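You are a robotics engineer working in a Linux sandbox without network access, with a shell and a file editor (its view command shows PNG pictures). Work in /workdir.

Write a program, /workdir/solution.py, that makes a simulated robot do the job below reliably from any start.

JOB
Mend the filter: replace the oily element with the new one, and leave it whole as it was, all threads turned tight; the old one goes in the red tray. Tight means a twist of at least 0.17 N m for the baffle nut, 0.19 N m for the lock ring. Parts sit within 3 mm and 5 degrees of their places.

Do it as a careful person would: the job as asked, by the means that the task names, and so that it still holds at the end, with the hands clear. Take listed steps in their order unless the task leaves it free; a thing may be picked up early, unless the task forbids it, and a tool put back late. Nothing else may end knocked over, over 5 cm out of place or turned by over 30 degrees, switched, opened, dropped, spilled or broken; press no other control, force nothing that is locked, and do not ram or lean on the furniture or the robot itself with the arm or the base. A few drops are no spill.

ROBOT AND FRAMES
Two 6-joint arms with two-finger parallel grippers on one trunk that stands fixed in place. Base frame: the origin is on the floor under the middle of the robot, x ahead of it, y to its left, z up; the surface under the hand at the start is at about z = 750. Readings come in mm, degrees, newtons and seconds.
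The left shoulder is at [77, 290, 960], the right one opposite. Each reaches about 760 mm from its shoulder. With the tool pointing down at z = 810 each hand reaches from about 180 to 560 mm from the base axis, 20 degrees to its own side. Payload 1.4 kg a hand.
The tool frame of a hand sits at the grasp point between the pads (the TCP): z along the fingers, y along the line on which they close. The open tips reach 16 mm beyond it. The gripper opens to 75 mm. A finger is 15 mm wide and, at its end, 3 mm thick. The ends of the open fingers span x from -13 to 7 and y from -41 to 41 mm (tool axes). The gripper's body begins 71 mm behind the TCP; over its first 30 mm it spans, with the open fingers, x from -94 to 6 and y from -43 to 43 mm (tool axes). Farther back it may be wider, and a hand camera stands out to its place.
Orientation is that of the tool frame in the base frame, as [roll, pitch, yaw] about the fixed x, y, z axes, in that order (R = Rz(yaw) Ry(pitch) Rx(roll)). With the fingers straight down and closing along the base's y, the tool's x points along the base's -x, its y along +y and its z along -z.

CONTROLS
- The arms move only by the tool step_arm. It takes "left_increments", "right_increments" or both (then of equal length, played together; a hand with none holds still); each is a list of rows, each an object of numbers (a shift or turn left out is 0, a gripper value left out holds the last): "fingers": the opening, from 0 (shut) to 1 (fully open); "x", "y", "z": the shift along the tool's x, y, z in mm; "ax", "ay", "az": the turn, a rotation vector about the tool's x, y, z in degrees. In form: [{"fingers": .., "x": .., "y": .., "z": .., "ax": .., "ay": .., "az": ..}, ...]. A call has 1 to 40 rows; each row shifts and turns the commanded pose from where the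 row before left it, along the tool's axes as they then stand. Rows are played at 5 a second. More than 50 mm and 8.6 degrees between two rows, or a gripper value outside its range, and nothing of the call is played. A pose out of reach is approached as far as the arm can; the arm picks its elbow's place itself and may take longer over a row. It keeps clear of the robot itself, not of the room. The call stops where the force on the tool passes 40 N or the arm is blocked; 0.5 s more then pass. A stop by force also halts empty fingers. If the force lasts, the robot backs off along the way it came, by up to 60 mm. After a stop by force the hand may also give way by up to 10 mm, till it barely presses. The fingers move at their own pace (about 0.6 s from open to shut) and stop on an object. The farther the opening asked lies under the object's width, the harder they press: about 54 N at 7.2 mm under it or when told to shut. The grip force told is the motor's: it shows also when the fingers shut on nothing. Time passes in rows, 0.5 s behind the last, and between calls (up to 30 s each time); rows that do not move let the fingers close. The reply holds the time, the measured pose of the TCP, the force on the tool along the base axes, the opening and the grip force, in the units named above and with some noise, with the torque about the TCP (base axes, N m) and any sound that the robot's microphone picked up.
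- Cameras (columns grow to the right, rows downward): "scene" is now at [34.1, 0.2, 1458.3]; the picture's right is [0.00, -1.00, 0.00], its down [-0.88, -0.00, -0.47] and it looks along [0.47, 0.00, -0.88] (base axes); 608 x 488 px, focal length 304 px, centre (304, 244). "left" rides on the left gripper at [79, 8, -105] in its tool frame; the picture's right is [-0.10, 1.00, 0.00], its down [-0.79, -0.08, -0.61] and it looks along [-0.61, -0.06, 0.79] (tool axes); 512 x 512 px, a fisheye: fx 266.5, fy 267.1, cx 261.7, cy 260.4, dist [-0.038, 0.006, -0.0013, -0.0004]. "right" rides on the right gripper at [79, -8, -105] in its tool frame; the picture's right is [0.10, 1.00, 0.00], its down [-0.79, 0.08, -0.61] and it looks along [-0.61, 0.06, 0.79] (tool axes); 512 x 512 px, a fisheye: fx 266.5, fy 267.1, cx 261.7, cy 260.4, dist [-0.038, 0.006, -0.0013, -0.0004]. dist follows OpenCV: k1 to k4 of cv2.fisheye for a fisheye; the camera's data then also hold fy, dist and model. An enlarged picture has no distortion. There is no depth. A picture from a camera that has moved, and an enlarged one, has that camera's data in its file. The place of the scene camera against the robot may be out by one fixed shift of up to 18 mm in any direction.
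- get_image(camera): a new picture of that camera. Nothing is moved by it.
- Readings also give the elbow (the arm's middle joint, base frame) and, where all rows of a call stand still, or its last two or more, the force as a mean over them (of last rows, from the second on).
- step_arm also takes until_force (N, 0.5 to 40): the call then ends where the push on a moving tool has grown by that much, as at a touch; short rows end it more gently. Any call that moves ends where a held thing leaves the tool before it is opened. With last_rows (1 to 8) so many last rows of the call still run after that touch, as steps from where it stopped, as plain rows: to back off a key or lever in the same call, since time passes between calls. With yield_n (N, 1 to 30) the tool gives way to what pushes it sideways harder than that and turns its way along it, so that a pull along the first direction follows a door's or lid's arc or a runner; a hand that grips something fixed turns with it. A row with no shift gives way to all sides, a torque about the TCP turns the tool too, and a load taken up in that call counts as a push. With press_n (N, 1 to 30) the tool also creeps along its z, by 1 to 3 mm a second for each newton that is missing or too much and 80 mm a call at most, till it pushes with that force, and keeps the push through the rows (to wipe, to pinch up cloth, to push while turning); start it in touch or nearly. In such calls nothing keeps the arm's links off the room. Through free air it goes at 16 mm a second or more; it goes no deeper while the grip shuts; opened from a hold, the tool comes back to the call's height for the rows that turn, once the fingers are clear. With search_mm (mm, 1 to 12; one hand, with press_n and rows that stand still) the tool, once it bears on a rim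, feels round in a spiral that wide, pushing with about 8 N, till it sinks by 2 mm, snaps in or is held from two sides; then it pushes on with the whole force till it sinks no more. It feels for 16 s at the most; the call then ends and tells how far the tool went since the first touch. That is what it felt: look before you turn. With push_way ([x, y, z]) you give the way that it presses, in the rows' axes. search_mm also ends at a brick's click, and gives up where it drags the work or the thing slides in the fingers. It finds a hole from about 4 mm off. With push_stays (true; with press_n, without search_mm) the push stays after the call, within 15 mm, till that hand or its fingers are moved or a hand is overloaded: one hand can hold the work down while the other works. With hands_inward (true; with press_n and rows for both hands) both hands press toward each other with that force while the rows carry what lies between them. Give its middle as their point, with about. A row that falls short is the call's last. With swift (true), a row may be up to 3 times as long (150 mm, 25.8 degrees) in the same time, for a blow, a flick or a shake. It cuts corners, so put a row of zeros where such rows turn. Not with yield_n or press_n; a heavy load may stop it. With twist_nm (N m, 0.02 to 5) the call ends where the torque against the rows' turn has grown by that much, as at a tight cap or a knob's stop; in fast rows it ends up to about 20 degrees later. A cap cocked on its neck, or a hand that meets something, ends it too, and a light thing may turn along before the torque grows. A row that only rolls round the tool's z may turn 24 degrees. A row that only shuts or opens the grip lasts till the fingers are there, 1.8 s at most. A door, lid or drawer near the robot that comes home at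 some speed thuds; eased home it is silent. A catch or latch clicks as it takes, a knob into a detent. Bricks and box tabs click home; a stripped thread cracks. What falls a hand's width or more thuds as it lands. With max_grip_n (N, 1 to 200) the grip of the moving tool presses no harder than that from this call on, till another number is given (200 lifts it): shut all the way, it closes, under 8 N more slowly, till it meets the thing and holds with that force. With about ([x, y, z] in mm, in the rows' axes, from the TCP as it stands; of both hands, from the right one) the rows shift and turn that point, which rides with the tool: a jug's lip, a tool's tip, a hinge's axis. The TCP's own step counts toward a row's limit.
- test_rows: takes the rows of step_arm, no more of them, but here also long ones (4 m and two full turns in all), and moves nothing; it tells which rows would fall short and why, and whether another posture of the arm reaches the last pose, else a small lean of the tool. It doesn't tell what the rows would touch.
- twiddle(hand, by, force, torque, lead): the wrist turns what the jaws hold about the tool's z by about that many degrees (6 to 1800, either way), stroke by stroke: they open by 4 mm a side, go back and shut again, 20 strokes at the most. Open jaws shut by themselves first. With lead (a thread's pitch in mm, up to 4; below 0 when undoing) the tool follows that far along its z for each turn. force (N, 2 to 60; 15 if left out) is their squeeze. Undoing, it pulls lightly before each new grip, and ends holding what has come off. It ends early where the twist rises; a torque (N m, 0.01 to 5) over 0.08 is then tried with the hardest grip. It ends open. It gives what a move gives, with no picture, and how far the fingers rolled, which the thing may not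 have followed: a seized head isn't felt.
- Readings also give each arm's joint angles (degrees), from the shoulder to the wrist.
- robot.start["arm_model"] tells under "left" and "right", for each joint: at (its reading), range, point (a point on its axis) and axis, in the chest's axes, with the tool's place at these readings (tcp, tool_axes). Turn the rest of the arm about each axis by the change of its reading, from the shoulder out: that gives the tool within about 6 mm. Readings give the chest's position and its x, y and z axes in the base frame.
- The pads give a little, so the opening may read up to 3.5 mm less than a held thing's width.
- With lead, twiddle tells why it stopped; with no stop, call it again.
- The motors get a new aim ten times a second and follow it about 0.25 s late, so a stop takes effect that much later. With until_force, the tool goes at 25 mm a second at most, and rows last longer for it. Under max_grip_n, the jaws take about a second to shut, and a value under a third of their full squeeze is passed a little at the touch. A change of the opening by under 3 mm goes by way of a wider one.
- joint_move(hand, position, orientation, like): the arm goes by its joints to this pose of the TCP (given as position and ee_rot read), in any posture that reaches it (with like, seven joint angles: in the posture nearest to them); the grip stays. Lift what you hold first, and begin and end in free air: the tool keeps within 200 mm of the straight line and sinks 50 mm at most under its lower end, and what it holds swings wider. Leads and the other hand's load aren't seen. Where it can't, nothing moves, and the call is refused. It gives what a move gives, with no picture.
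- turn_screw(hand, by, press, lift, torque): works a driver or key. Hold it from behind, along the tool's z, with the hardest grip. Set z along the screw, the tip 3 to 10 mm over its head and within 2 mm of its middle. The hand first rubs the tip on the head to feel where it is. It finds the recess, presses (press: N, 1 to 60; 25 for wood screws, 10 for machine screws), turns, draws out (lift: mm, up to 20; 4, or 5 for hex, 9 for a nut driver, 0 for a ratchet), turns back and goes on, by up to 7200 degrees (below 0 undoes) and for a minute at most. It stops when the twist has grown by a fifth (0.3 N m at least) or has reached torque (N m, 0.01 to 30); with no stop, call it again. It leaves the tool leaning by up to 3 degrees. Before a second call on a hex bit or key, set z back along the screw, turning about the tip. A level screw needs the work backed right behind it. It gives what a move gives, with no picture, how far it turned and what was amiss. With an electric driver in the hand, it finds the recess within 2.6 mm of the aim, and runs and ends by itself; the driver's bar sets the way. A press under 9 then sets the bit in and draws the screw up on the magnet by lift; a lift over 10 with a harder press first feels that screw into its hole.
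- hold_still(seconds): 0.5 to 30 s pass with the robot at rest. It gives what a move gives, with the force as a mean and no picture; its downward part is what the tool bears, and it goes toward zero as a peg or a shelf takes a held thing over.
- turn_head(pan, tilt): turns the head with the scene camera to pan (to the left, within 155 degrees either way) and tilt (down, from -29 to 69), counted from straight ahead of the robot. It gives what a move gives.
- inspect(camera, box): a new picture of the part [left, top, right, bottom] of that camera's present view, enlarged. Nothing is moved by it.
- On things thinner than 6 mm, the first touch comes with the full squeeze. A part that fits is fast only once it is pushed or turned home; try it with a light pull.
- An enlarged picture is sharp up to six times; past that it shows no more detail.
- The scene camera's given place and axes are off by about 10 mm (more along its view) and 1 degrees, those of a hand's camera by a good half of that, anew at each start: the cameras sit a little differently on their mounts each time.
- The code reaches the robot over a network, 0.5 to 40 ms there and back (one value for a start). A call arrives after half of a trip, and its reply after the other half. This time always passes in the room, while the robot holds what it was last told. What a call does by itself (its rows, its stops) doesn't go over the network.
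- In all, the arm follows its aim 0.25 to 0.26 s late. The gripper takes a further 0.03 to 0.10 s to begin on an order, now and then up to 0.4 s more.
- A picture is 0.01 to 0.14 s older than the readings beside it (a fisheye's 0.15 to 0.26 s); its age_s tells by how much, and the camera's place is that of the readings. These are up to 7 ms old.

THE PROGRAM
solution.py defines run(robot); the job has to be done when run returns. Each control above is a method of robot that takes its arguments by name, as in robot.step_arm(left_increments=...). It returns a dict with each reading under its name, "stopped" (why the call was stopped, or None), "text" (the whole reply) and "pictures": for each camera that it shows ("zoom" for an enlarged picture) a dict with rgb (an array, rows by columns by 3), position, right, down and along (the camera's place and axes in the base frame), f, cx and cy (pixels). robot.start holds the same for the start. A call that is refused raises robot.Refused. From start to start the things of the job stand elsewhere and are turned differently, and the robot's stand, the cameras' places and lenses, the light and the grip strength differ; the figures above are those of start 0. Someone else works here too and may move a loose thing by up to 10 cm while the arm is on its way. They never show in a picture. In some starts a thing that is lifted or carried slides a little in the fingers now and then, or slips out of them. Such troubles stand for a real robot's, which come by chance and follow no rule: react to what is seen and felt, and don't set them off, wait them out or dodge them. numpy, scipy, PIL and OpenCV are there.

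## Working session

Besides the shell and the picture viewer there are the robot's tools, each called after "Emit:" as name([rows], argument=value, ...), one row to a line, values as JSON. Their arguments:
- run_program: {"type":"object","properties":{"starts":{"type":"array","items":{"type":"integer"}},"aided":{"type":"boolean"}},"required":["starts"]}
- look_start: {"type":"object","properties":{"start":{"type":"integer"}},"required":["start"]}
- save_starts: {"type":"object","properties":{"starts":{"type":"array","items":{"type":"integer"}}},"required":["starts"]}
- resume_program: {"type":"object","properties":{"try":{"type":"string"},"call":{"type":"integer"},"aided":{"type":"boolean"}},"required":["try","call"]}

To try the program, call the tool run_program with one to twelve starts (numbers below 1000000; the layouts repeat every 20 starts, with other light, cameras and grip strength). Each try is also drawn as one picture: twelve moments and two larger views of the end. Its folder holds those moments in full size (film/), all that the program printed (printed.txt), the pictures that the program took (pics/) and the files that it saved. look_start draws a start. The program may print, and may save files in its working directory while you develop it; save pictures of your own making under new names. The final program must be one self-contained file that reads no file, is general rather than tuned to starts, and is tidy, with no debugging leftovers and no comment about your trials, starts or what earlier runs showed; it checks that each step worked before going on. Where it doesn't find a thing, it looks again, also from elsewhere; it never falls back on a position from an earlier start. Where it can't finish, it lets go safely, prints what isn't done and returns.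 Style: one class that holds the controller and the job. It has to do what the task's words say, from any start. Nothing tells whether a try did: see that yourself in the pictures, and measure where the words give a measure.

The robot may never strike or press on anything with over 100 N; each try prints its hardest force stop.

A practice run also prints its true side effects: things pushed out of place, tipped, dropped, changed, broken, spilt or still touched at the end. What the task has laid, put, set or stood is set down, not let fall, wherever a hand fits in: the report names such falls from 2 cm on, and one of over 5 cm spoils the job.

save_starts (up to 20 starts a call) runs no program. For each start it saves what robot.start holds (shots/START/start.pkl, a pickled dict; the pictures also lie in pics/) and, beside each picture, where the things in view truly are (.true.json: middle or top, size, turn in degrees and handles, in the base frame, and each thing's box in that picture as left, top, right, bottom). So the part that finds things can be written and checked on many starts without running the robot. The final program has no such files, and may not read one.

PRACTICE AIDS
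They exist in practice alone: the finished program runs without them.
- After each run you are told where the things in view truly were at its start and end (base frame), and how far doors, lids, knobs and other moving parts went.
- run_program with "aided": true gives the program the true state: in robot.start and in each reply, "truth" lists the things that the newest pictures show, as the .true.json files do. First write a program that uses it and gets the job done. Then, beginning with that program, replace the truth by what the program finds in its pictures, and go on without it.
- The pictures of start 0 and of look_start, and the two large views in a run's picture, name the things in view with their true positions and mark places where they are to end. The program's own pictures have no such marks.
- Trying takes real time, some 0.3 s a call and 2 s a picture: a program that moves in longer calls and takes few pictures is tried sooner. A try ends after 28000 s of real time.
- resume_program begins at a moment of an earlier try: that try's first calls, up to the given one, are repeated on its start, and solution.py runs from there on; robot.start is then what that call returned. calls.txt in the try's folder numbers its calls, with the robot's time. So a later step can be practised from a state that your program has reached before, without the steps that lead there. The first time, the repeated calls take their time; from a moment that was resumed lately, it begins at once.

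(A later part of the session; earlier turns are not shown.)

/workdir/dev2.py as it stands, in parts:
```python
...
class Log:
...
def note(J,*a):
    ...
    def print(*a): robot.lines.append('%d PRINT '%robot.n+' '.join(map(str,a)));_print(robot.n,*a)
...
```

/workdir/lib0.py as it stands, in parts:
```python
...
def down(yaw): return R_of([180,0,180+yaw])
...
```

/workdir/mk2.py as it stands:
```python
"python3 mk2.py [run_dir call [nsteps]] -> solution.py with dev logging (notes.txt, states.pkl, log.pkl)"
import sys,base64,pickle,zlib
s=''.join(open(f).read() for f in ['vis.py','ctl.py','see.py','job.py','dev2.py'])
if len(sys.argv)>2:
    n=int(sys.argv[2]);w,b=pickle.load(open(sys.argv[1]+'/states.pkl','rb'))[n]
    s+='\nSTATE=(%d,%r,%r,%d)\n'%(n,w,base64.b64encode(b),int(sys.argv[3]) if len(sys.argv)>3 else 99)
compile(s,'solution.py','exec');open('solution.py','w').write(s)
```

```bash
cd /workdir && cat see.py
```

```text
    # ------------------------------------------------------------- pictures
    def zoom(self, arm, point, half_width):
        """An enlarged picture from a hand's camera that covers so many mm on either side of a point."""
        self.call('hold_still', seconds=0.5)
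        camera, lens = self.tool(arm) @ arm.mount, arm.lens
        corners = carry(inv(camera), point) + half_width * np.array([(1, 0, 0), (-1, 0, 0), (0, 1, 0), (0, -1, 0)])
        off_axis = np.hypot(corners[:, 0], corners[:, 1])
        angle = np.arctan2(off_axis, corners[:, 2])
        bent = angle * np.polyval(np.r_[lens['dist'][::-1], 1], angle ** 2)
        pixels = corners[:, :2] * (bent / off_axis)[:, None] * [lens['f'], lens['fy']] + [lens['cx'], lens['cy']]
        window = np.clip(np.r_[pixels.min(0), pixels.max(0)], 0, [470, 470, 511, 511])
        window[2:] = np.maximum(window[2:], window[:2] + 40)
        picture = self.call('inspect', camera=arm.side, box=[int(edge) for edge in window])['pictures']['zoom']
        return dict(picture, pose=self.tool(arm) @ arm.mount)

    def scene_zoom(self, low, high):
        """An enlarged picture from the scene camera of the board's plane between two corners."""
        whole = self.call('get_image', camera='scene')['pictures']['scene']
        corners = [(x, y, BOARD_Z) for x in (low[0], high[0]) for y in (low[1], high[1])]
        pixels = np.clip(pixels_of(whole, carry(inv(camera_pose(whole)), corners)), 0, np.array(whole['rgb'].shape[1::-1]) - 1)
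        picture = self.call('inspect', camera='scene', box=[int(edge) for edge in np.r_[pixels.min(0), pixels.max(0)]])['pictures']['zoom']
        return dict(picture, pose=camera_pose(picture))

    def overview(self, pan=10):
        for arm in self.arms.values():
            self.rest(arm)
        self.call('turn_head', pan=pan, tilt=58)
        return self.scene_zoom(*WORK_AREA)

    def attitudes(self, thing):
        """The ways in which a thing may stand, as far as they look different."""
        return [frame(turn=(0, 0, yaw)) for yaw in (range(0, 180, 15) if thing.name in ('head', 'tray') else [0])]

    def spot(self, thing, picture):
        """Looks all over an overview for a thing, and at the likely places more closely. Tells whether it is found."""
        if thing is self.head:
            top = placed(self.ring.pose, self.ring.solids) + placed(self.bowl.pose, self.bowl.solids)
            places = scan((picture, top, FLOOR), *WORK_AREA, [np.eye(4)])
        else:
            places = scan(self.view(picture, thing), *WORK_AREA, self.attitudes(thing), 8, self.board)
        best, most = None, 0.55
        for place in [place for place in places if self.may_stand(thing, place[:3, 3] + 3 * UP)][:4]:
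            middle = place[:3, 3]
            view = self.view(self.scene_zoom(middle - thing.radius - 45, middle + thing.radius + 45), thing)
            pose, quality = match(view, [frame(middle) @ attitude for attitude in self.attitudes(thing)], 15, (10, 10, 0.05, 0.01, 0.01, 8))
            quality = max(quality, refine([view], pose, (20, 20, 20, 2, 2, 8))[1])
            self.note('spot', thing.name, pose, quality)
            if quality > most and self.is_likely(thing, pose, view):
                best, most = pose, quality
            if most > (0.65 if thing is self.tray else 0.75):
                break
        if best is not None:
            thing.pose = best
        return best is not None

    def may_stand(self, thing, point):
        """Whether a point is on the board, and taken by no other thing."""
        around = point + 0.7 * min(thing.radius, 30) * np.array([(1, 0, 0), (0, 1, 0), (-1, 0, 0), (0, -1, 0)])
        if any(distance_to(solid, around) < 0 for solid in self.standing(thing)):
            return False
        return self.board is None or cv2.pointPolygonTest(self.board, (float(point[0]), float(point[1])), True) > -25

    def is_likely(self, thing, pose, view):
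        """Whether a fit can be the thing: it has room there, and its top is in plain sight."""
        return self.may_stand(thing, carry(pose, 6 * UP)) and in_sight(view, carry(pose, thing.height * UP))

    def map_board(self, picture):
        """Finds the board's outline, and for each spot on it how far bare board reaches all round."""
        pixels = pixels_of(picture, carry(inv(picture['pose']), MAP)).astype(np.float32)
        tones = np.log(cv2.remap(picture['rgb'], pixels, None, cv2.INTER_LINEAR) + 12.0) @ TONES.T
        around = abs(np.linalg.norm(MAP - self.head.pose[:3, 3], axis=-1) - 125) < 20
        tones = cv2.GaussianBlur(tones - np.median(tones[around], 0), (0, 0), 1.0)
        relief = np.linalg.norm(tones - cv2.GaussianBlur(tones, (0, 0), 2.5), axis=-1)
        bare = (np.linalg.norm(tones[..., 1:], axis=-1) < 0.13) & (abs(tones[..., 0]) < 0.5) & (relief < 0.035)
        count, patches = cv2.connectedComponents(cv2.morphologyEx(bare.astype(np.uint8), cv2.MORPH_OPEN, np.ones((5, 5))), connectivity=4)
        shares = np.bincount(patches[around], minlength=count) / around.sum()
        bare = (patches > 0) & (shares[patches] > 0.08)
        if bare.any():
            self.room = CELL * cv2.distanceTransform(np.pad(bare, 1).astype(np.uint8), cv2.DIST_L2, 5)[1:-1, 1:-1]
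            self.board = cv2.convexHull(MAP[bare][:, :2].astype(np.float32))

    def survey(self):
        """Finds the filter, the tray and the new element with the scene camera."""
        for pan in (10, 30, -15):
            picture = self.overview(pan)
            if self.head.pose is not None or self.spot(self.head, picture):
                if self.room is None:
                    self.map_board(picture)
                if all([thing.pose is not None or self.spot(thing, picture) for thing in (self.tray, self.new)]) and self.room is not None:
                    return
        if self.head.pose is None or self.room is None:
            raise RuntimeError('the filter on its board was not found')

    # ---------------------------------------------------------- calibration
    def viewpoint(self, arm, point, swing, lean, back, height):
        """A pose near the one asked from which a hand's camera sees a point, drawn back or put forward as the arm needs."""
        for share in (*np.arange(0, 2.1, 0.25), -0.4, -0.8, -1.2, -1.6):
            heading = bearing(arm, point) + swing * max(0.2, 1 - 0.6 * abs(share))
            pose = hand_pose(point + height * UP - (back + 100 * share) * rot((0, 0, heading))[:, 0], heading, lean + 12 * np.clip(share, -0.4, 1))
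            if not is_hidden(pose @ arm.mount, point) and self.clearance(fingers(75), [pose]) > 15 and self.reaches(arm, [pose]):
                return pose
        return None

    def find_mount(self, arm):
        """Finds where the camera truly sits on the hand, from how it sees the fingers."""
        spread, camera, views = (4, 4, 8, 0.35, 0.35, 0.35), self.tool(arm) @ arm.mount, []
        for gap in (25, 62):
            self.open_to(arm, gap)
            picture = self.zoom(arm, carry(self.tool(arm), (0, 0, 4)), 50)
            views.append((dict(picture, pose=camera), placed(inv(arm.mount), fingers(self.gap(arm))), FLOOR))
        guesses = [search(views[0], [camera @ frame(depth * UP)], 13, level=False)[0][1] for depth in range(-18, 19, 4)]
        fits = [refine(views, guess, spread, (10, 6, 4), camera) for guess in guesses]
        pose, quality = refine(views, max(fits, key=lambda fit: fit[1])[0], spread, (4, 2.5, 2.5), camera)
        self.note('mount', arm.side, inv(pose) @ camera, quality)
        if quality > 0.65:
            arm.mount = arm.mount @ inv(pose) @ camera
        return quality > 0.65

    def calibrate(self, arm):
        """Learns where a hand and its camera truly are, from its fingers and from sights of the filter."""
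        away = np.linalg.norm(MAP - self.head.pose[:3, 3], axis=-1)
        spots = MAP.reshape(-1, 3)[np.argsort((away / 8 - self.room).ravel())[:4000:500]]
        for spot in spots:
            pose = self.viewpoint(arm, spot, 0, 5, 110, 175)
            if pose is not None:
                self.travel(arm, pose)
                if self.find_mount(arm):
                    break
        else:
            raise RuntimeError(f'the {arm.side} camera does not show the fingers clearly')
        self.open_to(arm, 75)
        sights = []
        for stand in VIEWPOINTS:
            pose = self.viewpoint(arm, self.head.pose[:3, 3], *stand)
            if pose is not None:
                self.travel(arm, pose)
                view = self.view(self.zoom(arm, carry(self.head.pose, 30 * UP), 105 if len(sights) > 1 else 130), self.head, arm)
                pose, quality = self.fit_head(view, 50 if not sights else 20 if len(sights) < 3 else 8)
                self.note('sight', arm.side, inv(self.head.pose) @ pose, quality)
                if quality > 0.5:
                    sights.append((arm.angles - arm.play, inv(self.tool(arm)) @ pose))
                    self.fit_arm(arm, sights)
        if len(sights) < 3:
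            raise RuntimeError(f'the {arm.side} camera does not show the filter clearly')
        arm.calibrated = True
        for other in self.arms.values():
            if not other.calibrated:
                other.base = frame(self.head.pose[:3, 3] - carry(inv(arm.base), self.head.pose[:3, 3]))

    def call_in(self, arm):
        """Gives an arm the room to work, and calibrates it the first time."""
        for other in self.arms.values():
            if other is not arm:
                self.rest(other)
        self.active = arm
        if not arm.calibrated:
            self.calibrate(arm)

    def fit_head(self, view, reach):
        """The filter's pose in a picture, if it shows within reach mm of where it is expected."""
        yaws, heights = ((-6, 0, 6), (-12, 0, 12)) if reach > 15 else ((0,), (0,))
        guesses = [raised(self.head.pose @ frame(turn=yaw * UP), height) for yaw in yaws for height in heights]
        fits = [refine([view], guess, (20, 20, 20, 4, 4, 6), (14, 10, 6, 4, 2.5, 2.5)) for _, guess in search(view, guesses, reach, False)[:3]]
        return max(fits, key=lambda fit: fit[1], default=(self.head.pose, 0.0))

    def fit_arm(self, arm, sights):
        """Fits the arm's joint offsets and place to sights of the filter: (joint angles, filter in the tool frame)."""
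        middle, shoulder = frame(80 * UP), frame(carry(arm.chest, arm.points[0]))

        def misfit(values):
            arm.offsets, arm.base = values[:6], shoulder @ frame(values[6:9], values[9:]) @ inv(shoulder)
            errors = [inv(self.head.pose @ middle) @ true_pose(arm, angles) @ head @ middle for angles, head in sights]
            errors = [np.r_[error[:3, 3] / 0.5, rotvec(error) / 0.15] for error in errors]
            return np.r_[np.ravel(errors), values / np.repeat([2.5, 2.5, 25, 0.7], 3)]

        misfit(least_squares(misfit, np.zeros(12), loss='soft_l1').x)

    # ------------------------------------------------- close looks at things
    def see_filter(self, arm, level):
        """Takes a picture of the filter about a level, and shifts the arm's model so that it agrees with it."""
        picture = self.zoom(arm, carry(self.head.pose, level * UP), 75)
        view = self.view(picture, self.head, arm)
        pose, quality = refine([view], self.head.pose, (3, 3, 1.5, 0.03, 0.03, 0.3))
        if quality < 0.45:
            pose, quality = self.fit_head(view, 20)
        self.note('filter', arm.side, inv(self.head.pose) @ pose, quality)
        if quality < 0.4:
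            raise RuntimeError('the filter is not where it was')
        shift = frame(carry(self.head.pose, level * UP) - carry(pose, level * UP))
        arm.base, picture['pose'] = shift @ arm.base, shift @ picture['pose']
        return picture

    def see_in_filter(self, arm, thing):
        """Measures how a part sits in the filter. Tells whether it is there."""
        picture = self.see_filter(arm, min(70, thing.seat))
        view = self.view(picture, thing, arm)
        guesses = [self.head.pose @ frame((thing.seat + rise) * UP) for rise in range(0, 13, 3)]
        pose, quality = max((refine([view], guess, (0.1, 0.1, 3, 1, 1, 1), (6, 4, 2.5, 2.5)) for guess in guesses), key=lambda fit: fit[1])
        self.note('level', thing.name, inv(self.head.pose) @ pose, quality)
        found = quality > 0.45 or refine([view], pose, (1, 1, 1, 2, 2, 1), (6, 4, 2.5, 2.5))[1] > 0.6
        if found:
            self.is_at(thing, pose)
        return found

    def see_standing(self, arm, thing):
        """Measures where a thing stands that is expected near its last place. Tells whether it is there.

        Its distance is told partly by its size in the picture and partly by the height of what it stands on.
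        """
        expected, stand = self.where(thing), self.tool(arm)
        hidden = is_hidden(stand @ arm.mount, expected[:3, 3] - (thing.radius, 0, 0))
        if hidden:
            self.travel(arm, frame((BODY_FRONT - (stand @ arm.mount)[0, 3], 0, 0)) @ stand)
        view = self.view(self.zoom(arm, carry(expected, 10 * UP), thing.radius + 40), thing, arm)
        if hidden:
            self.travel(arm, stand)
        pose, quality = match(view, [expected], 25, STANDING_SPREAD)
        self.note('stands', thing.name, pose, quality)
        if quality > 0.5:
            ground = self.under(thing, pose[:3, 3])
            ray, rise = pose[:3, 3] - view[0]['pose'][:3, 3], pose[2, 3] - BOARD_Z - (ground.solids[0].high if ground else 0)
            self.is_at(thing, frame(ray * (np.clip(0.6 * rise, -1.5, 2) - rise) / ray[2]) @ upright(pose))
        return quality > 0.5

    def see_held(self, arm, thing, picture=None):
        """Measures how a thing sits in the fingers."""
        expected = self.where(thing)
        picture = picture or self.zoom(arm, carry(expected, thing.height / 2 * UP), thing.radius + 25)
        view = self.view(picture, thing, arm)
        pose, quality = refine([view], expected, (2, 2, 0.3, 6, 6, 1))
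        if quality < 0.6:
            pose, quality = max((pose, quality), match(view, [expected], 12, (4, 4, 4, 10, 10, 1), False), key=lambda fit: fit[1])
        self.note('held', thing.name, inv(expected) @ pose, quality)
        if quality > 0.4:
            self.is_at(thing, pose)

    def hunt(self, arm, thing):
        """Looks for a thing about its last place, then from the scene camera, then with the hand all over the board."""
        if thing.pose is not None and any(self.look_about(arm, thing, thing.pose[:3, 3] * [1, 1, 0] + BOARD_Z * UP, swing) for swing in (0, 50)):
            return
        if self.spot(thing, self.overview()):
            return
        for point in MAP[::70, ::70].reshape(-1, 3):
            if self.may_stand(thing, point + 70 * UP) and self.look_about(arm, thing, point, 0):
                return
        raise LookupError(f'the {thing.name} was not found')

    def look_about(self, arm, thing, point, swing):
        """Looks for a thing on the board round a point with a hand's camera. Tells whether it is found."""
        pose = self.viewpoint(arm, point, swing, 5, 60, 200)
        if pose is None:
            return False
        self.travel(arm, pose)
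        view = self.view(self.zoom(arm, point, 170), thing, arm)
        places = scan(view, point - 140, point + 140, self.attitudes(thing), 8)
        if thing.fallen:
            on_plate = [self.head.pose @ frame((x, y, HEAD[0].high)) for x in (-55, 0, 55) for y in (-43, 43)]
            places += [place for _, place in search(view, on_plate, 42)]
        fits = [refine([view], place, STANDING_SPREAD, (14, 10, 6, 4, 2.5, 2.5)) for place in places]
        pose, quality = max((fit for fit in fits if self.is_likely(thing, fit[0], view)), key=lambda fit: fit[1], default=(None, 0))
        self.note('about', thing.name, pose, quality)
        if quality > 0.62:
            thing.pose = upright(pose)
        return quality > 0.62
```

```bash
cd /workdir && head -c 28000 job.py
```

```text
    # ------------------------------------------------------ moving the parts
    def arrive(self, arm, pose, pace):
        """A slow move that ends within about a millimetre of a pose."""
        self.move(arm, pose, pace)
        aim = pose
        for allowed in (1.3, 1.5, 2, 2.5):
            if np.linalg.norm(pose[:3, 3] - self.tool(arm)[:3, 3]) > allowed:
                self.settle(arm, aim)
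                aim = frame(np.clip(0.6 * (pose[:3, 3] - self.tool(arm)[:3, 3]), -2, 2)) @ aim

    def hover(self, arm, thing, foot):
        """Brings the hand above a point where a thing stands or is to stand. Returns its heading."""
        heading = self.heading_for(arm, thing, foot, arm.lean)
        if heading is None:
            raise RuntimeError(f'the {arm.side} hand has no room for the {thing.name}')
        self.travel(arm, grasp_pose(foot + (thing.hold + self.lift_for(thing, foot)) * UP, heading, arm.lean))
        return heading

    def pass_to(self, thing, bearer):
        """Notes that a hand, the filter head, the tray or the board (None) now bears a thing."""
        pose, thing.on = self.where(thing), bearer
        self.is_at(thing, pose)
        if thing is self.bowl:
            self.ring.on = 'head' if bearer == 'head' else 'bowl'
            level = {'head': self.ring.seat + THREAD_LENGTH, None: 0}.get(bearer, self.ring.seat - self.bowl.seat)
            self.ring.pose = frame(level * UP)

    def pick(self, arm, thing):
        """Finds a thing exactly, grasps it and lifts it free."""
        for _ in range(3):
            foot = self.where(thing)[:3, 3]
            heading = self.hover(arm, thing, foot)
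            self.open_to(arm, thing.width + SPARE)
            if thing.on == 'head':
                self.move(arm, grasp_pose(foot + (thing.height + 14) * UP, heading, arm.lean), 8)
            if not (self.see_in_filter if thing.on == 'head' else self.see_standing)(arm, thing):
                raise RuntimeError(f'the {thing.name} is not where it was')
            if np.linalg.norm(self.where(thing)[:3, 3] - foot) < 8:
                break
        foot = self.where(thing)[:3, 3]
        pose = grasp_pose(foot + thing.hold * UP, heading, arm.lean)
        for rise in (0, 1):
            self.arrive(arm, raised(pose, rise), 4)
            if self.grip(arm, thing, CARRYING_SQUEEZE):
                break
            self.note('missed', thing.name, self.gap(arm))
            self.open_to(arm, thing.width + SPARE)
        else:
            raise RuntimeError(f'the fingers missed the {thing.name}')
        self.note('grip', thing.name, inv(pose) @ self.tool(arm), self.gap(arm))
        bearer = thing.on
        self.pass_to(thing, arm.side)
        thing.pose[1, 3] = 0
        self.move(arm, raised(pose, 14), 3)
        if self.tool(arm)[2, 3] < pose[2, 3] + 5:
            self.move(arm, pose, 3)
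            self.pass_to(thing, bearer)
            raise RuntimeError(f'the {thing.name} does not come free')
        self.lift(arm, pose[2, 3] + self.lift_for(thing, foot) - self.tool(arm)[2, 3])
        self.see_held(arm, thing)

    def holding_pose(self, arm, thing, foot, heading):
        """The tool's pose that brings the held thing's foot to a point, as nearly upright as the arm allows."""
        for share in (1, 0.5, 0):
            pose = hand_pose((0, 0, 0), heading, arm.lean)
            pose = frame(turn=share * np.degrees(np.cross((pose @ thing.pose)[:3, 2], UP))) @ pose
            pose = frame(foot - (pose @ thing.pose)[:3, 3]) @ pose
            if all(solve(arm, raised(pose, rise), arm.angles, 2) is not None for rise in (0, self.lift_for(thing, foot))):
                break
        return pose

    def let_go(self, arm, thing, bearer, rise):
        """Takes the hand's push off a thing that is down, opens the fingers and lifts them clear."""
        self.move(arm, raised(self.tool(arm), 1), 2)
        self.pass_to(thing, bearer)
        self.open_to(arm, thing.width + SPARE)
        self.lift(arm, rise)

    def set_down(self, arm, thing, foot, bearer=None):
        """Stands the held thing on a point of the board or the tray, and sees that it stands there."""
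        heading = self.hover(arm, thing, foot)
        self.see_held(arm, thing)
        pose = self.holding_pose(arm, thing, foot, heading)
        self.move(arm, raised(pose, 16), 6)
        self.move(arm, raised(pose, -2.5), 2.5)
        self.note('down', thing.name, self.where(thing), self.reading[arm.side + '_contact_force'])
        if self.where(thing)[2, 3] > foot[2] + 7:
            raise RuntimeError(f'something is in the way of the {thing.name}')
        self.let_go(arm, thing, bearer, self.lift_for(thing, foot))
        self.is_at(thing, frame(foot))
        if not self.see_standing(arm, thing):
            raise RuntimeError(f'the {thing.name} does not stand where it was put')

    def put_in(self, arm, thing):
        """Lowers the held part over the stud onto its place in the filter, and sees that it sits there."""
        level = self.loose_level(thing)
        heading = self.hover(arm, thing, carry(self.head.pose, level * UP))
        snags, ahead = 0, np.zeros(3)

        def pose_at(height, aside=(0, 0, 0)):
            return self.holding_pose(arm, thing, carry(self.head.pose, height * UP) + ahead + aside, heading)

        def height_now():
            return self.where(thing)[2, 3] - BOARD_Z

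        def sight():
            self.see_held(arm, thing, self.see_filter(arm, (height_now() + 50) / 2))

        for height in sorted({STUD_TOP + 9, thing.gate + 9}, reverse=True):
            sight()
            self.move(arm, pose_at(height), 3)
        sight()
        while height_now() > level + 2.5:
            aim = max(min(height_now(), thing.gate + 1) - 10, level - 2.5)
            self.move(arm, pose_at(aim), 2)
            self.note('lower', thing.name, inv(self.head.pose) @ self.where(thing), aim, self.reading[arm.side + '_contact_force'])
            if height_now() > aim + 5:
                snag, snags = height_now(), snags + 1
                if snags > len(PROBES):
                    raise RuntimeError(f'the {thing.name} does not go on')
                rounds = np.arange(1, 25) / 8
                spiral = [(1 + turn) * rot(360 * turn * UP)[:, 0] for turn in rounds] + [np.zeros(3)]
                self.follow(arm, [pose_at(max(snag - 7, level - 3), aside) for aside in spiral])
                if height_now() > max(snag - 3, level + 2.5):
                    ahead = PROBES[snags - 1] * rot(heading * UP)[:, 0]
                    self.move(arm, pose_at(snag + 9), 3)
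                    sight()
        self.move(arm, pose_at(level - 2.5), 2)
        self.let_go(arm, thing, 'head', thing.height - thing.hold + 14)
        thing.pose = frame(level * UP)
        if not (self.see_in_filter(arm, thing) and self.has_arrived(thing, self.head)):
            raise RuntimeError(f'the {thing.name} does not sit right')

    def loose_level(self, thing):
        """The level at which a part rests in the filter before it is screwed down."""
        return thing.seat + (THREAD_LENGTH if thing is self.nut else 0)

    def has_arrived(self, thing, holder):
        if holder is self.head and thing.on == 'head':
            return abs(thing.pose[2, 3] - self.loose_level(thing)) < 2 and tilt_of(thing.pose) < 5
        if holder is None:
            return thing.on is None and self.under(thing, thing.pose[:3, 3]) is None
        return thing.on == holder.name

    def place_in(self, thing, holder):
        """Where a thing is to stand in the filter head or the tray."""
        return carry(holder.pose, (thing.seat if holder is self.head else TRAY_FLOOR) * UP)

    def plan(self, thing, holder):
        """Arm, lean and the spot on the board to take a thing to; the spot is None if it can go straight to its holder."""
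        source = self.where(thing)[:3, 3]
        goal = None if holder is None else self.place_in(thing, holder)
        stance = goal is not None and self.stance(thing, [source, goal])
        if stance:
            return *stance, None
        for spot in islice(self.free_spots(thing), 30 if self.stance(thing, [source]) else 0):
            stance = self.stance(thing, [source, spot])
            if stance and (goal is None or self.stance(thing, [spot, goal])):
                return *stance, spot
        raise RuntimeError(f'no hand can take the {thing.name} where it has to go')

    def bring(self, thing, holder=None):
        """Takes a thing into the filter head or the tray, or else to a free spot on the board."""
        spot, upset = None, False
        for attempt in range(12):
            try:
                arm = self.active
                if upset:
                    self.recover(arm, thing)
                    if thing.on in self.arms and (spot is not None or attempt % 3 == 2):
                        spot = self.parking(arm, thing, spot)
                    upset = False
                if self.has_arrived(thing, holder):
                    return
                if thing.on not in self.arms:
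                    arm, arm.lean, spot = self.plan(thing, holder)
                    known = arm.calibrated
                    self.call_in(arm)
                    if not known:
                        continue
                    self.pick(arm, thing)
                if spot is None and holder is self.tray:
                    self.find_tray(arm, thing)
                if spot is None and self.heading_for(arm, thing, self.place_in(thing, holder), arm.lean) is None:
                    spot = self.parking(arm, thing)
                if spot is not None:
                    self.set_down(arm, thing, spot)
                elif holder is self.tray:
                    self.set_down(arm, thing, self.place_in(thing, holder), 'tray')
                else:
                    self.put_in(arm, thing)
            except RuntimeError as trouble:
                print(f'Trying again: {trouble}.')
                upset = True
        raise RuntimeError(f'the {thing.name} could not be brought to its place')

    def parking(self, arm, thing, barred=None):
        """A free spot on which a hand can stand the thing that it holds."""
        if barred is not None:
            self.room = np.minimum(self.room, np.linalg.norm(MAP - barred, axis=-1) - thing.radius)
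        for spot in self.free_spots(thing):
            if self.heading_for(arm, thing, spot, arm.lean) is not None:
                return spot
        raise RuntimeError(f'there is no room on the board for the {thing.name}')

    def find_tray(self, arm, thing):
        """Sees from above where the tray stands just now."""
        for _ in range(4):
            floor = self.place_in(thing, self.tray)
            if self.heading_for(arm, thing, floor, arm.lean) is None:
                return
            self.hover(arm, thing, floor)
            pose, overlap = cover_red(self.view(self.zoom(arm, floor, self.tray.radius + 40), self.tray, arm), self.tray.pose)
            self.note('tray', pose, overlap)
            if overlap < 0.7:
                self.hunt(arm, self.tray)
                continue
            self.tray.pose = pose
            if np.linalg.norm(self.place_in(thing, self.tray) - floor) < 25:
                return
        raise RuntimeError('the tray was not found')

    def back_off(self, arm):
        """Lifts the hand straight up, clear of the filter and the things on the board."""
        pose = self.tool(arm)
        near = np.linalg.norm(pose[:2, 3] - self.head.pose[:2, 3]) < 40
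        lowest = min([pose[2, 3] - 16] + [self.where(thing)[2, 3] for thing in self.borne_by(arm.side)])
        self.lift(arm, BOARD_Z + (STUD_TOP + 20 if near else 50) - lowest)

    def recover(self, arm, thing):
        """After a mishap: gets the hand clear, and finds out where the thing now is."""
        self.take_over(arm)
        if thing.on == arm.side and self.gap(arm) > thing.width - 6:
            return self.back_off(arm)
        over_filter = np.linalg.norm(self.where(thing)[:2, 3] - self.head.pose[:2, 3]) < 25
        if thing.on == arm.side:
            self.pass_to(thing, None)
            thing.pose, thing.fallen = frame(np.r_[thing.pose[:2, 3], BOARD_Z]), True
        self.open_to(arm, 75)
        self.back_off(arm)
        self.call_in(arm)
        if over_filter:
            if np.linalg.norm(self.tool(arm)[:2, 3] - self.head.pose[:2, 3]) > 40:
                self.hover(arm, thing, self.place_in(thing, self.head))
            self.pass_to(thing, 'head')
            thing.pose = frame(thing.seat * UP)
            if self.see_in_filter(arm, thing):
                return
        elif self.see_standing(arm, thing):
            return
        self.pass_to(thing, None)
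        self.hunt(arm, thing)
        if self.under(thing, carry(thing.pose, thing.height / 2 * UP)) is self.tray:
            self.pass_to(thing, 'tray')

    # ------------------------------------------------------------- the threads
    def engage(self, thing):
        """Brings the open fingers to a threaded part. Returns the lean and the range of headings for turning it."""
        arm = self.worker
        self.call_in(arm)
        point = carry(self.head.pose, (thing.seat + thing.hold) * UP)
        middle = bearing(arm, point)

        def reaches(swing, lean, rises=(0, THREAD_LENGTH)):
            return all(solve(arm, grasp_pose(point + rise * UP, middle + swing, lean), margin=3) is not None for rise in rises)

        over = STUD_TOP + 20 - thing.seat - thing.hold
        for lean in LEANS:
            low, high = (way * max([0] + list(takewhile(lambda swing: reaches(way * swing, lean), range(15, 76, 15)))) for way in (-1, 1))
            if high - low >= 75 and reaches(0, lean, (0, over)):
                self.travel(arm, grasp_pose(point + over * UP, middle, lean))
                self.open_to(arm, thing.width + 18)
                self.see_filter(arm, 60)
                self.move(arm, grasp_pose(self.hold_point(thing), middle, lean), 5)
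                return SimpleNamespace(arm=arm, thing=thing, lean=lean, low=middle + low, high=middle + high, middle=middle, heading=middle)
        raise RuntimeError(f'the {thing.name} is out of reach')

    def hold_point(self, thing):
        return carry(self.head.pose, (thing.pose[2, 3] + thing.hold) * UP)

    def swing(self, grasp, heading, gripping=False):
        """Turns the hand about the filter's axis to a heading; if it grips the part, it follows the thread."""
        thing, start, poses = grasp.thing, grasp.heading, []
        count = int(abs(heading - start) / (6 if gripping else 7)) + 1
        for i in range(count):
            if gripping:
                level = thing.pose[2, 3] + thing.pitch * (heading - start) / 360 / count
                thing.pose = frame(np.clip(level, thing.seat, thing.seat + THREAD_LENGTH) * UP)
            poses.append(grasp_pose(self.hold_point(thing), start + (heading - start) * (i + 1) / count, grasp.lean))
        self.follow(grasp.arm, poses)
        grasp.heading = heading

    def take_hold(self, grasp, heading, squeeze):
        self.swing(grasp, heading)
        if not self.grip(grasp.arm, grasp.thing, squeeze):
            raise RuntimeError(f'the fingers missed the {grasp.thing.name}')

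    def spin(self, grasp, turns):
        """Turns a part stroke by stroke, anticlockwise if turns is positive. Screwing on ends where it gets hard."""
        arm, thing, left = grasp.arm, grasp.thing, 360 * abs(turns)
        while left > 0:
            stroke = min(left, grasp.high - grasp.low)
            seated = turns > 0 and thing.pose[2, 3] < thing.seat + 0.6 * thing.pitch
            self.take_hold(grasp, grasp.low if turns > 0 else grasp.high, thing.firm if seated else thing.light)
            self.swing(grasp, grasp.heading + np.sign(turns) * stroke, True)
            left = 0 if turns < 0 and self.twist(arm) > 0.28 else left - stroke
            self.note('stroke', thing.name, self.twist(arm), self.gap(arm))
            self.open_to(arm, thing.width + 18)

    def level_of(self, grasp):
        """How far a threaded part is seen to stand above its seat."""
        for heading in (grasp.middle, grasp.middle + 30, grasp.middle - 30):
            self.swing(grasp, np.clip(heading, grasp.low, grasp.high))
            if self.see_in_filter(grasp.arm, grasp.thing):
                return grasp.thing.pose[2, 3] - grasp.thing.seat
        raise RuntimeError(f'the {grasp.thing.name} does not show on its thread')

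    def pull_tight(self, grasp):
        """Turns a part on in small steps till the wrist feels it tight. Returns the twist reached."""
        arm, most = grasp.arm, 0.0
        for _ in range(5):
            last_try = most > 0.8 * TIGHT
            self.take_hold(grasp, grasp.high, grasp.thing.firm)
            while most < TIGHT and grasp.heading > grasp.low + 8:
                self.swing(grasp, grasp.heading - (7 if self.twist(arm) < 0.2 else 2.5), True)
                most = max(most, self.twist(arm))
            self.open_to(arm, grasp.thing.width + 18)
            if most >= TIGHT or last_try:
                break
        self.note('tight', grasp.thing.name, most, grasp.heading - grasp.high)
        return most

    def unscrew(self, thing):
        """Turns a part till it is seen to have run off its thread."""
        grasp = self.engage(thing)
        for _ in range(4):
            self.spin(grasp, max(0, thing.seat + THREAD_LENGTH - thing.pose[2, 3]) / thing.pitch + 0.6)
            if self.level_of(grasp) > THREAD_LENGTH - 0.8:
                return self.back_off(grasp.arm)
        raise RuntimeError(f'the {thing.name} does not come off its thread')

    def screw_on(self, thing):
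        """Runs a part down its thread and pulls it tight, and sees that it is down on its seat."""
        grasp, level = self.engage(thing), thing.pose[2, 3] - thing.seat
        for _ in range(4):
            self.spin(grasp, min(0, 0.2 - level / thing.pitch))
            twist = self.pull_tight(grasp) if self.level_of(grasp) < 1.5 else 0
            level = self.level_of(grasp)
            if twist > 0.8 * TIGHT and level < 1:
                print(f'The {thing.name} is tight: {twist:.2f} N m at the wrist.')
                return self.back_off(grasp.arm)
            if level >= 1:
                self.spin(grasp, max(0, THREAD_LENGTH - level) / thing.pitch + 0.6)
                level = THREAD_LENGTH
        raise RuntimeError(f'the {thing.name} does not go down tight')

    # ------------------------------------------------------------------ the job
    def persist(self, task, *things):
        """Does a task that begins with empty hands, and after a mishap begins it anew."""
        for _ in range(2):
            try:
                return task(*things)
            except RuntimeError as trouble:
                print(f'Trying again: {trouble}.')
                if self.active is not None:
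                    self.take_over(self.active)
                    self.open_to(self.active, 75)
                    self.back_off(self.active)
        return task(*things)

    def prepare(self):
        self.survey()
        self.worker = min(self.arms.values(), key=lambda arm: np.linalg.norm(self.head.pose[:3, 3] - carry(arm.chest, arm.points[0])))
        self.call_in(self.worker)
        for thing in (self.tray, self.new):
            if thing.pose is None:
                self.hunt(self.worker, thing)

    def steps(self):
        return [('find the filter, the tray and the new element', lambda: self.persist(self.prepare)),
                ('unscrew the lock ring', lambda: self.persist(self.unscrew, self.ring)),
                ('take off the bowl with its guard and ring', lambda: self.bring(self.bowl)),
                ('unscrew the baffle nut', lambda: self.persist(self.unscrew, self.nut)),
                ('take off the baffle nut', lambda: self.bring(self.nut)),
                ('take off the baffle', lambda: self.bring(self.baffle)),
                ('put the oily element in the red tray', lambda: self.bring(self.old, self.tray)),
                ('put in the new element', lambda: self.bring(self.new, self.head)),
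                ('put the baffle back', lambda: self.bring(self.baffle, self.head)),
                ('put the baffle nut back', lambda: self.bring(self.nut, self.head)),
                ('tighten the baffle nut', lambda: self.persist(self.screw_on, self.nut)),
                ('put back the bowl with its guard and ring', lambda: self.bring(self.bowl, self.head)),
                ('tighten the lock ring', lambda: self.persist(self.screw_on, self.ring))]

    def withdraw(self):
        """Stands down whatever is still held, and takes both hands clear."""
        for arm in self.arms.values():
            for thing in self.borne_by(arm.side):
                with suppress(RuntimeError):
                    self.back_off(arm)
                    self.set_down(arm, thing, self.parking(arm, thing))
            with suppress(RuntimeError):
                if not self.borne_by(arm.side):
                    self.open_to(arm, 75)
                if self.head.pose is not None:
                    self.back_off(arm)
                self.rest(arm)

    def run(self):
        steps = self.steps()
        try:
            while steps:
                self.note('STEP', steps[0][0])
                steps[0][1]()
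                steps.pop(0)
            print('The filter has its new element and is closed tight; the oily one is in the red tray.')
        except Exception as trouble:
            print(f'Stopped: {trouble}. Not done: {"; ".join(words for words, _ in steps)}.')
        self.withdraw()


def run(robot):
    FilterJob(robot).run()
```

```bash
cd /workdir && cat dev2.py && cat summ.py && cat > mkf.py <<'EOF'
"python3 mkf.py -> the final solution.py, without the notes; lists unused names"
import ast,re
s=''.join(open(f).read() for f in ['vis.py','ctl.py','see.py','job.py'])
s=''.join(l for l in s.splitlines(True) if not l.strip().startswith('self.note('))
assert 'note(' not in s
tree=ast.parse(s)
open('solution.py','w').write(s)
loads={n.id for n in ast.walk(tree) if isinstance(n,ast.Name) and isinstance(n.ctx,ast.Load)}
attrs={n.attr for n in ast.walk(tree) if isinstance(n,ast.Attribute)}
for n in tree.body:
    names=[]
    if isinstance(n,(ast.Import,ast.ImportFrom)): names=[a.asname or a.name for a in n.names]
    elif isinstance(n,(ast.FunctionDef,ast.ClassDef)): names=[n.name]
    elif isinstance(n,ast.Assign): names=[x.id for t in n.targets for x in ast.walk(t) if isinstance(x,ast.Name)]
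    for a in names:
        if a not in loads: print('unused global',a)
    if isinstance(n,ast.ClassDef):
        for m in n.body:
            if isinstance(m,ast.FunctionDef) and m.name not in attrs: print('unused method',m.name)
import builtins
glob={x for n in tree.body for x in ([a.asname or a.name for a in n.names] if isinstance(n,(ast.Import,ast.ImportFrom)) else [n.name] if isinstance(n,(ast.FunctionDef,ast.ClassDef)) else [y.id for y in ast.walk(n) if isinstance(y,ast.Name) and isinstance(y.ctx,ast.Store)])}
def funcs():
    for n in tree.body:
        if isinstance(n,ast.FunctionDef): yield n
        if isinstance(n,ast.ClassDef): yield from (m for m in n.body if isinstance(m,ast.FunctionDef))
methods={f.name for f in funcs()}
for f in funcs():
    st={x.id for x in ast.walk(f) if isinstance(x,ast.Name) and isinstance(x.ctx,ast.Store)}|{x.arg for x in ast.walk(f) if isinstance(x,ast.arg)}|{x.name for x in ast.walk(f) if isinstance(x,(ast.FunctionDef,ast.ExceptHandler)) and x is not f and x.name}
    ld={x.id for x in ast.walk(f) if isinstance(x,ast.Name) and isinstance(x.ctx,ast.Load)}
    for a in st-ld-{'_'}: print('unused local',f.name,a)
    for a in ld-st-glob-set(dir(builtins)): print('UNDEFINED',f.name,a)
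stored={n.attr for n in ast.walk(tree) if isinstance(n,ast.Attribute) and isinstance(n.ctx,ast.Store)}
for n in ast.walk(tree):
    if isinstance(n,ast.Attribute) and isinstance(n.value,ast.Name) and n.value.id=='self' and n.attr not in methods|stored: print('UNDEFINED self.',n.attr)
print(len(s.splitlines()),'lines; longest',max(map(len,s.splitlines())))
EOF
python3 mkf.py && head -20 solution.py
```

```text
# ---- DEV
import pickle,base64,zlib,time
np.set_printoptions(precision=2, suppress=True, linewidth=200)
STATE=None
class Log:
    def __init__(s,robot):
        s._r=robot;s.start=robot.start;s.Refused=robot.Refused;s.log=[('start',{},robot.start,'')];s.n=0;s.T={};s.lines=[];s.states={}
    def __getattr__(s,n):
        f=getattr(s._r,n)
        def g(**k):
            r=f(**k);s.n+=1
            q=dict(r);q['pictures']={c:dict(p,rgb=cv2.imencode('.png',p['rgb'])[1]) for c,p in r.get('pictures',{}).items()}
            if q['pictures']: s.T={t['name']:t for t in r.get('truth',[])}
            x=extra(r)
            if x and n not in('inspect','get_image'): s.lines.append('%d %s says: %s'%(s.n,n,x[:300]))
            s.log.append((n,k,q,''));return r
        return g
def extra(r):
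    return ' | '.join(l for l in r['text'].split('\n') if l and not l.startswith(('left_','right_','chest','head pan','clock','stops so far')) and 'allow a turn' not in l and 'in reach' not in l and 'would fall short' not in l)
def fmt(a):
    if isinstance(a,np.ndarray) and a.shape==(4,4): return '%s%s'%(a[:3,3].round(1),rotvec(a).round(1))
    if isinstance(a,(float,np.floating)): return '%.2f'%a
    return str(a)
def note(J,*a):
    R=J.robot;line='%d %.0fs '%(R.n,J.reading['clock'])+' '.join(fmt(x) for x in a)
    if a[0] in('level','stands','held','about','spot'):
        t=R.T.get({'bowl':'filter bowl','head':'filter head','tray':'scrap tray'}.get(a[1],a[1]));h=R.T.get('filter head')
        if t:
            line+=' TRUE %s tilt %s'%(t['centre'][:2]+[t['foot_top_z'][0]-759],t['tilt'])
            if h: line+=' rel %s'%(np.array(t['centre'][:2])-h['centre'][:2])
            if a[0]=='held': line+=' est rel %s'%((J.tool(J.arms[J.things[a[1]].on])@J.things[a[1]].pose@a[2])[:3,3]-J.head.pose[:3,3]).round(1)
            elif a[0]!='level' and J.head.pose is not None and a[2] is not None: line+=' est rel %s'%(a[2][:3,3]-J.head.pose[:3,3]).round(1)
    R.lines.append(line)
    if a[0]=='STEP': R.states[R.n]=(a[1],dump(J))
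FilterJob.note=note
def dump(J):
    d={k:v for k,v in vars(J).items() if k not in('robot','things') and not (isinstance(v,SimpleNamespace) and hasattr(v,'solids'))}
    d['reading']={k:v for k,v in J.reading.items() if k!='pictures'}
    if d['room'] is not None: d['room']=d['room'].astype(np.float16)
    return zlib.compress(pickle.dumps((d,{n:{k:v for k,v in vars(t).items() if k not in PARTS[n]} for n,t in J.things.items()})))
def undump(b,robot):
    d,T=pickle.loads(zlib.decompress(b));J=FilterJob.__new__(FilterJob);vars(J).update(d);J.robot=robot
    if J.room is not None: J.room=J.room.astype(np.float32)
    J.things={n:SimpleNamespace(**T[n],**PARTS[n]) for n in PARTS};J.head,J.tray,J.ring,J.bowl,J.nut,J.baffle,J.old,J.new=J.things.values();return J
_print=print
def run(robot):
    global print
    robot=Log(robot)
    def print(*a): robot.lines.append('%d PRINT '%robot.n+' '.join(map(str,a)));_print(robot.n,*a)
    try:
        if STATE:
            J=undump(base64.b64decode(STATE[2]),robot);robot.n=STATE[0]
            S=J.steps();i=[w for w,_ in S].index(STATE[1]);FilterJob.steps=lambda self:S[i:i+STATE[3]]
        else: J=FilterJob(robot)
        J.run()
    except Exception as e:
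        import traceback;print('EXC',repr(e),[(f.name,f.lineno) for f in traceback.extract_tb(e.__traceback__)][-6:])
    finally:
        pickle.dump(robot.log,open('log.pkl','wb'));pickle.dump(robot.states,open('states.pkl','wb'));open('notes.txt','w').write('\n'.join(robot.lines)+'\n')
import sys,glob,re
for d in sorted(glob.glob('runs/%s_*'%sys.argv[1])):
    try: L=open(d+'/notes.txt').read().split('\n')
    except OSError: print(d,'no notes');continue
    q={}
    for l in L:
        m=re.match(r'\d+ \d+s (spot|mount|sight|filter|level|stands|held|about) .*?\] (\d\.\d\d)',l)
        if m: q.setdefault(m[1],[]).append(float(m[2]))
    held=[[float(x) for x in re.findall(r'-?[\d.]+',l.split('[',1)[1].split(' TRUE')[0])][:6] for l in L if 's held ' in l]
    print(d,' '.join('%s %.2f'%(k,min(v)) for k,v in q.items()),'| held dev %.1f mm %.1f deg'%(max([max(map(abs,h[:3])) for h in held]+[0]),max([max(map(abs,h[3:5])) for h in held]+[0])),'| lowers',sum(' lower ' in l for l in L))
    for l in [l for l in L if (' says: ' in l and not l.endswith(' N')) or ' missed ' in l][:6]: print('   ',l[:200])
unused method __init__
unused global run
unused local tool self
unused local above self
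unused local is_resting self
unused local attitudes self
1493 lines; longest 148
from collections import namedtuple
from contextlib import suppress
from itertools import islice, takewhile
from types import SimpleNamespace

import cv2
import numpy as np
from scipy.optimize import least_squares
from scipy.spatial.transform import Rotation

UP = np.array([0.0, 0.0, 1.0])
BOARD_Z = 759.0


# ---------------------------------------------------------------- geometry
def rot(vector):
    """Rotation matrix of a rotation vector in degrees."""
    return cv2.Rodrigues(np.radians(np.asarray(vector, float)))[0]
```

```bash
cd /workdir && python3 - <<'EOF'
s=open('vis.py').read()
doc='''"""Replaces the element of a bowl filter and closes the filter tight again.

Things are found by fitting models of their shapes to the edges in the pictures. Each arm is first calibrated against
the filter, and every part is measured again before it is grasped, while it is held and after it is put down.
"""
'''
if not s.startswith('"""'): open('vis.py','w').write(doc+s)
EOF
python3 mk2.py && python3 -c "import ast;ast.parse(open('/workdir/solution.py').read())" && grep -c dev4 solution.py; grep -n "inject\|DROP" solution.py | head
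```

```text
0
```

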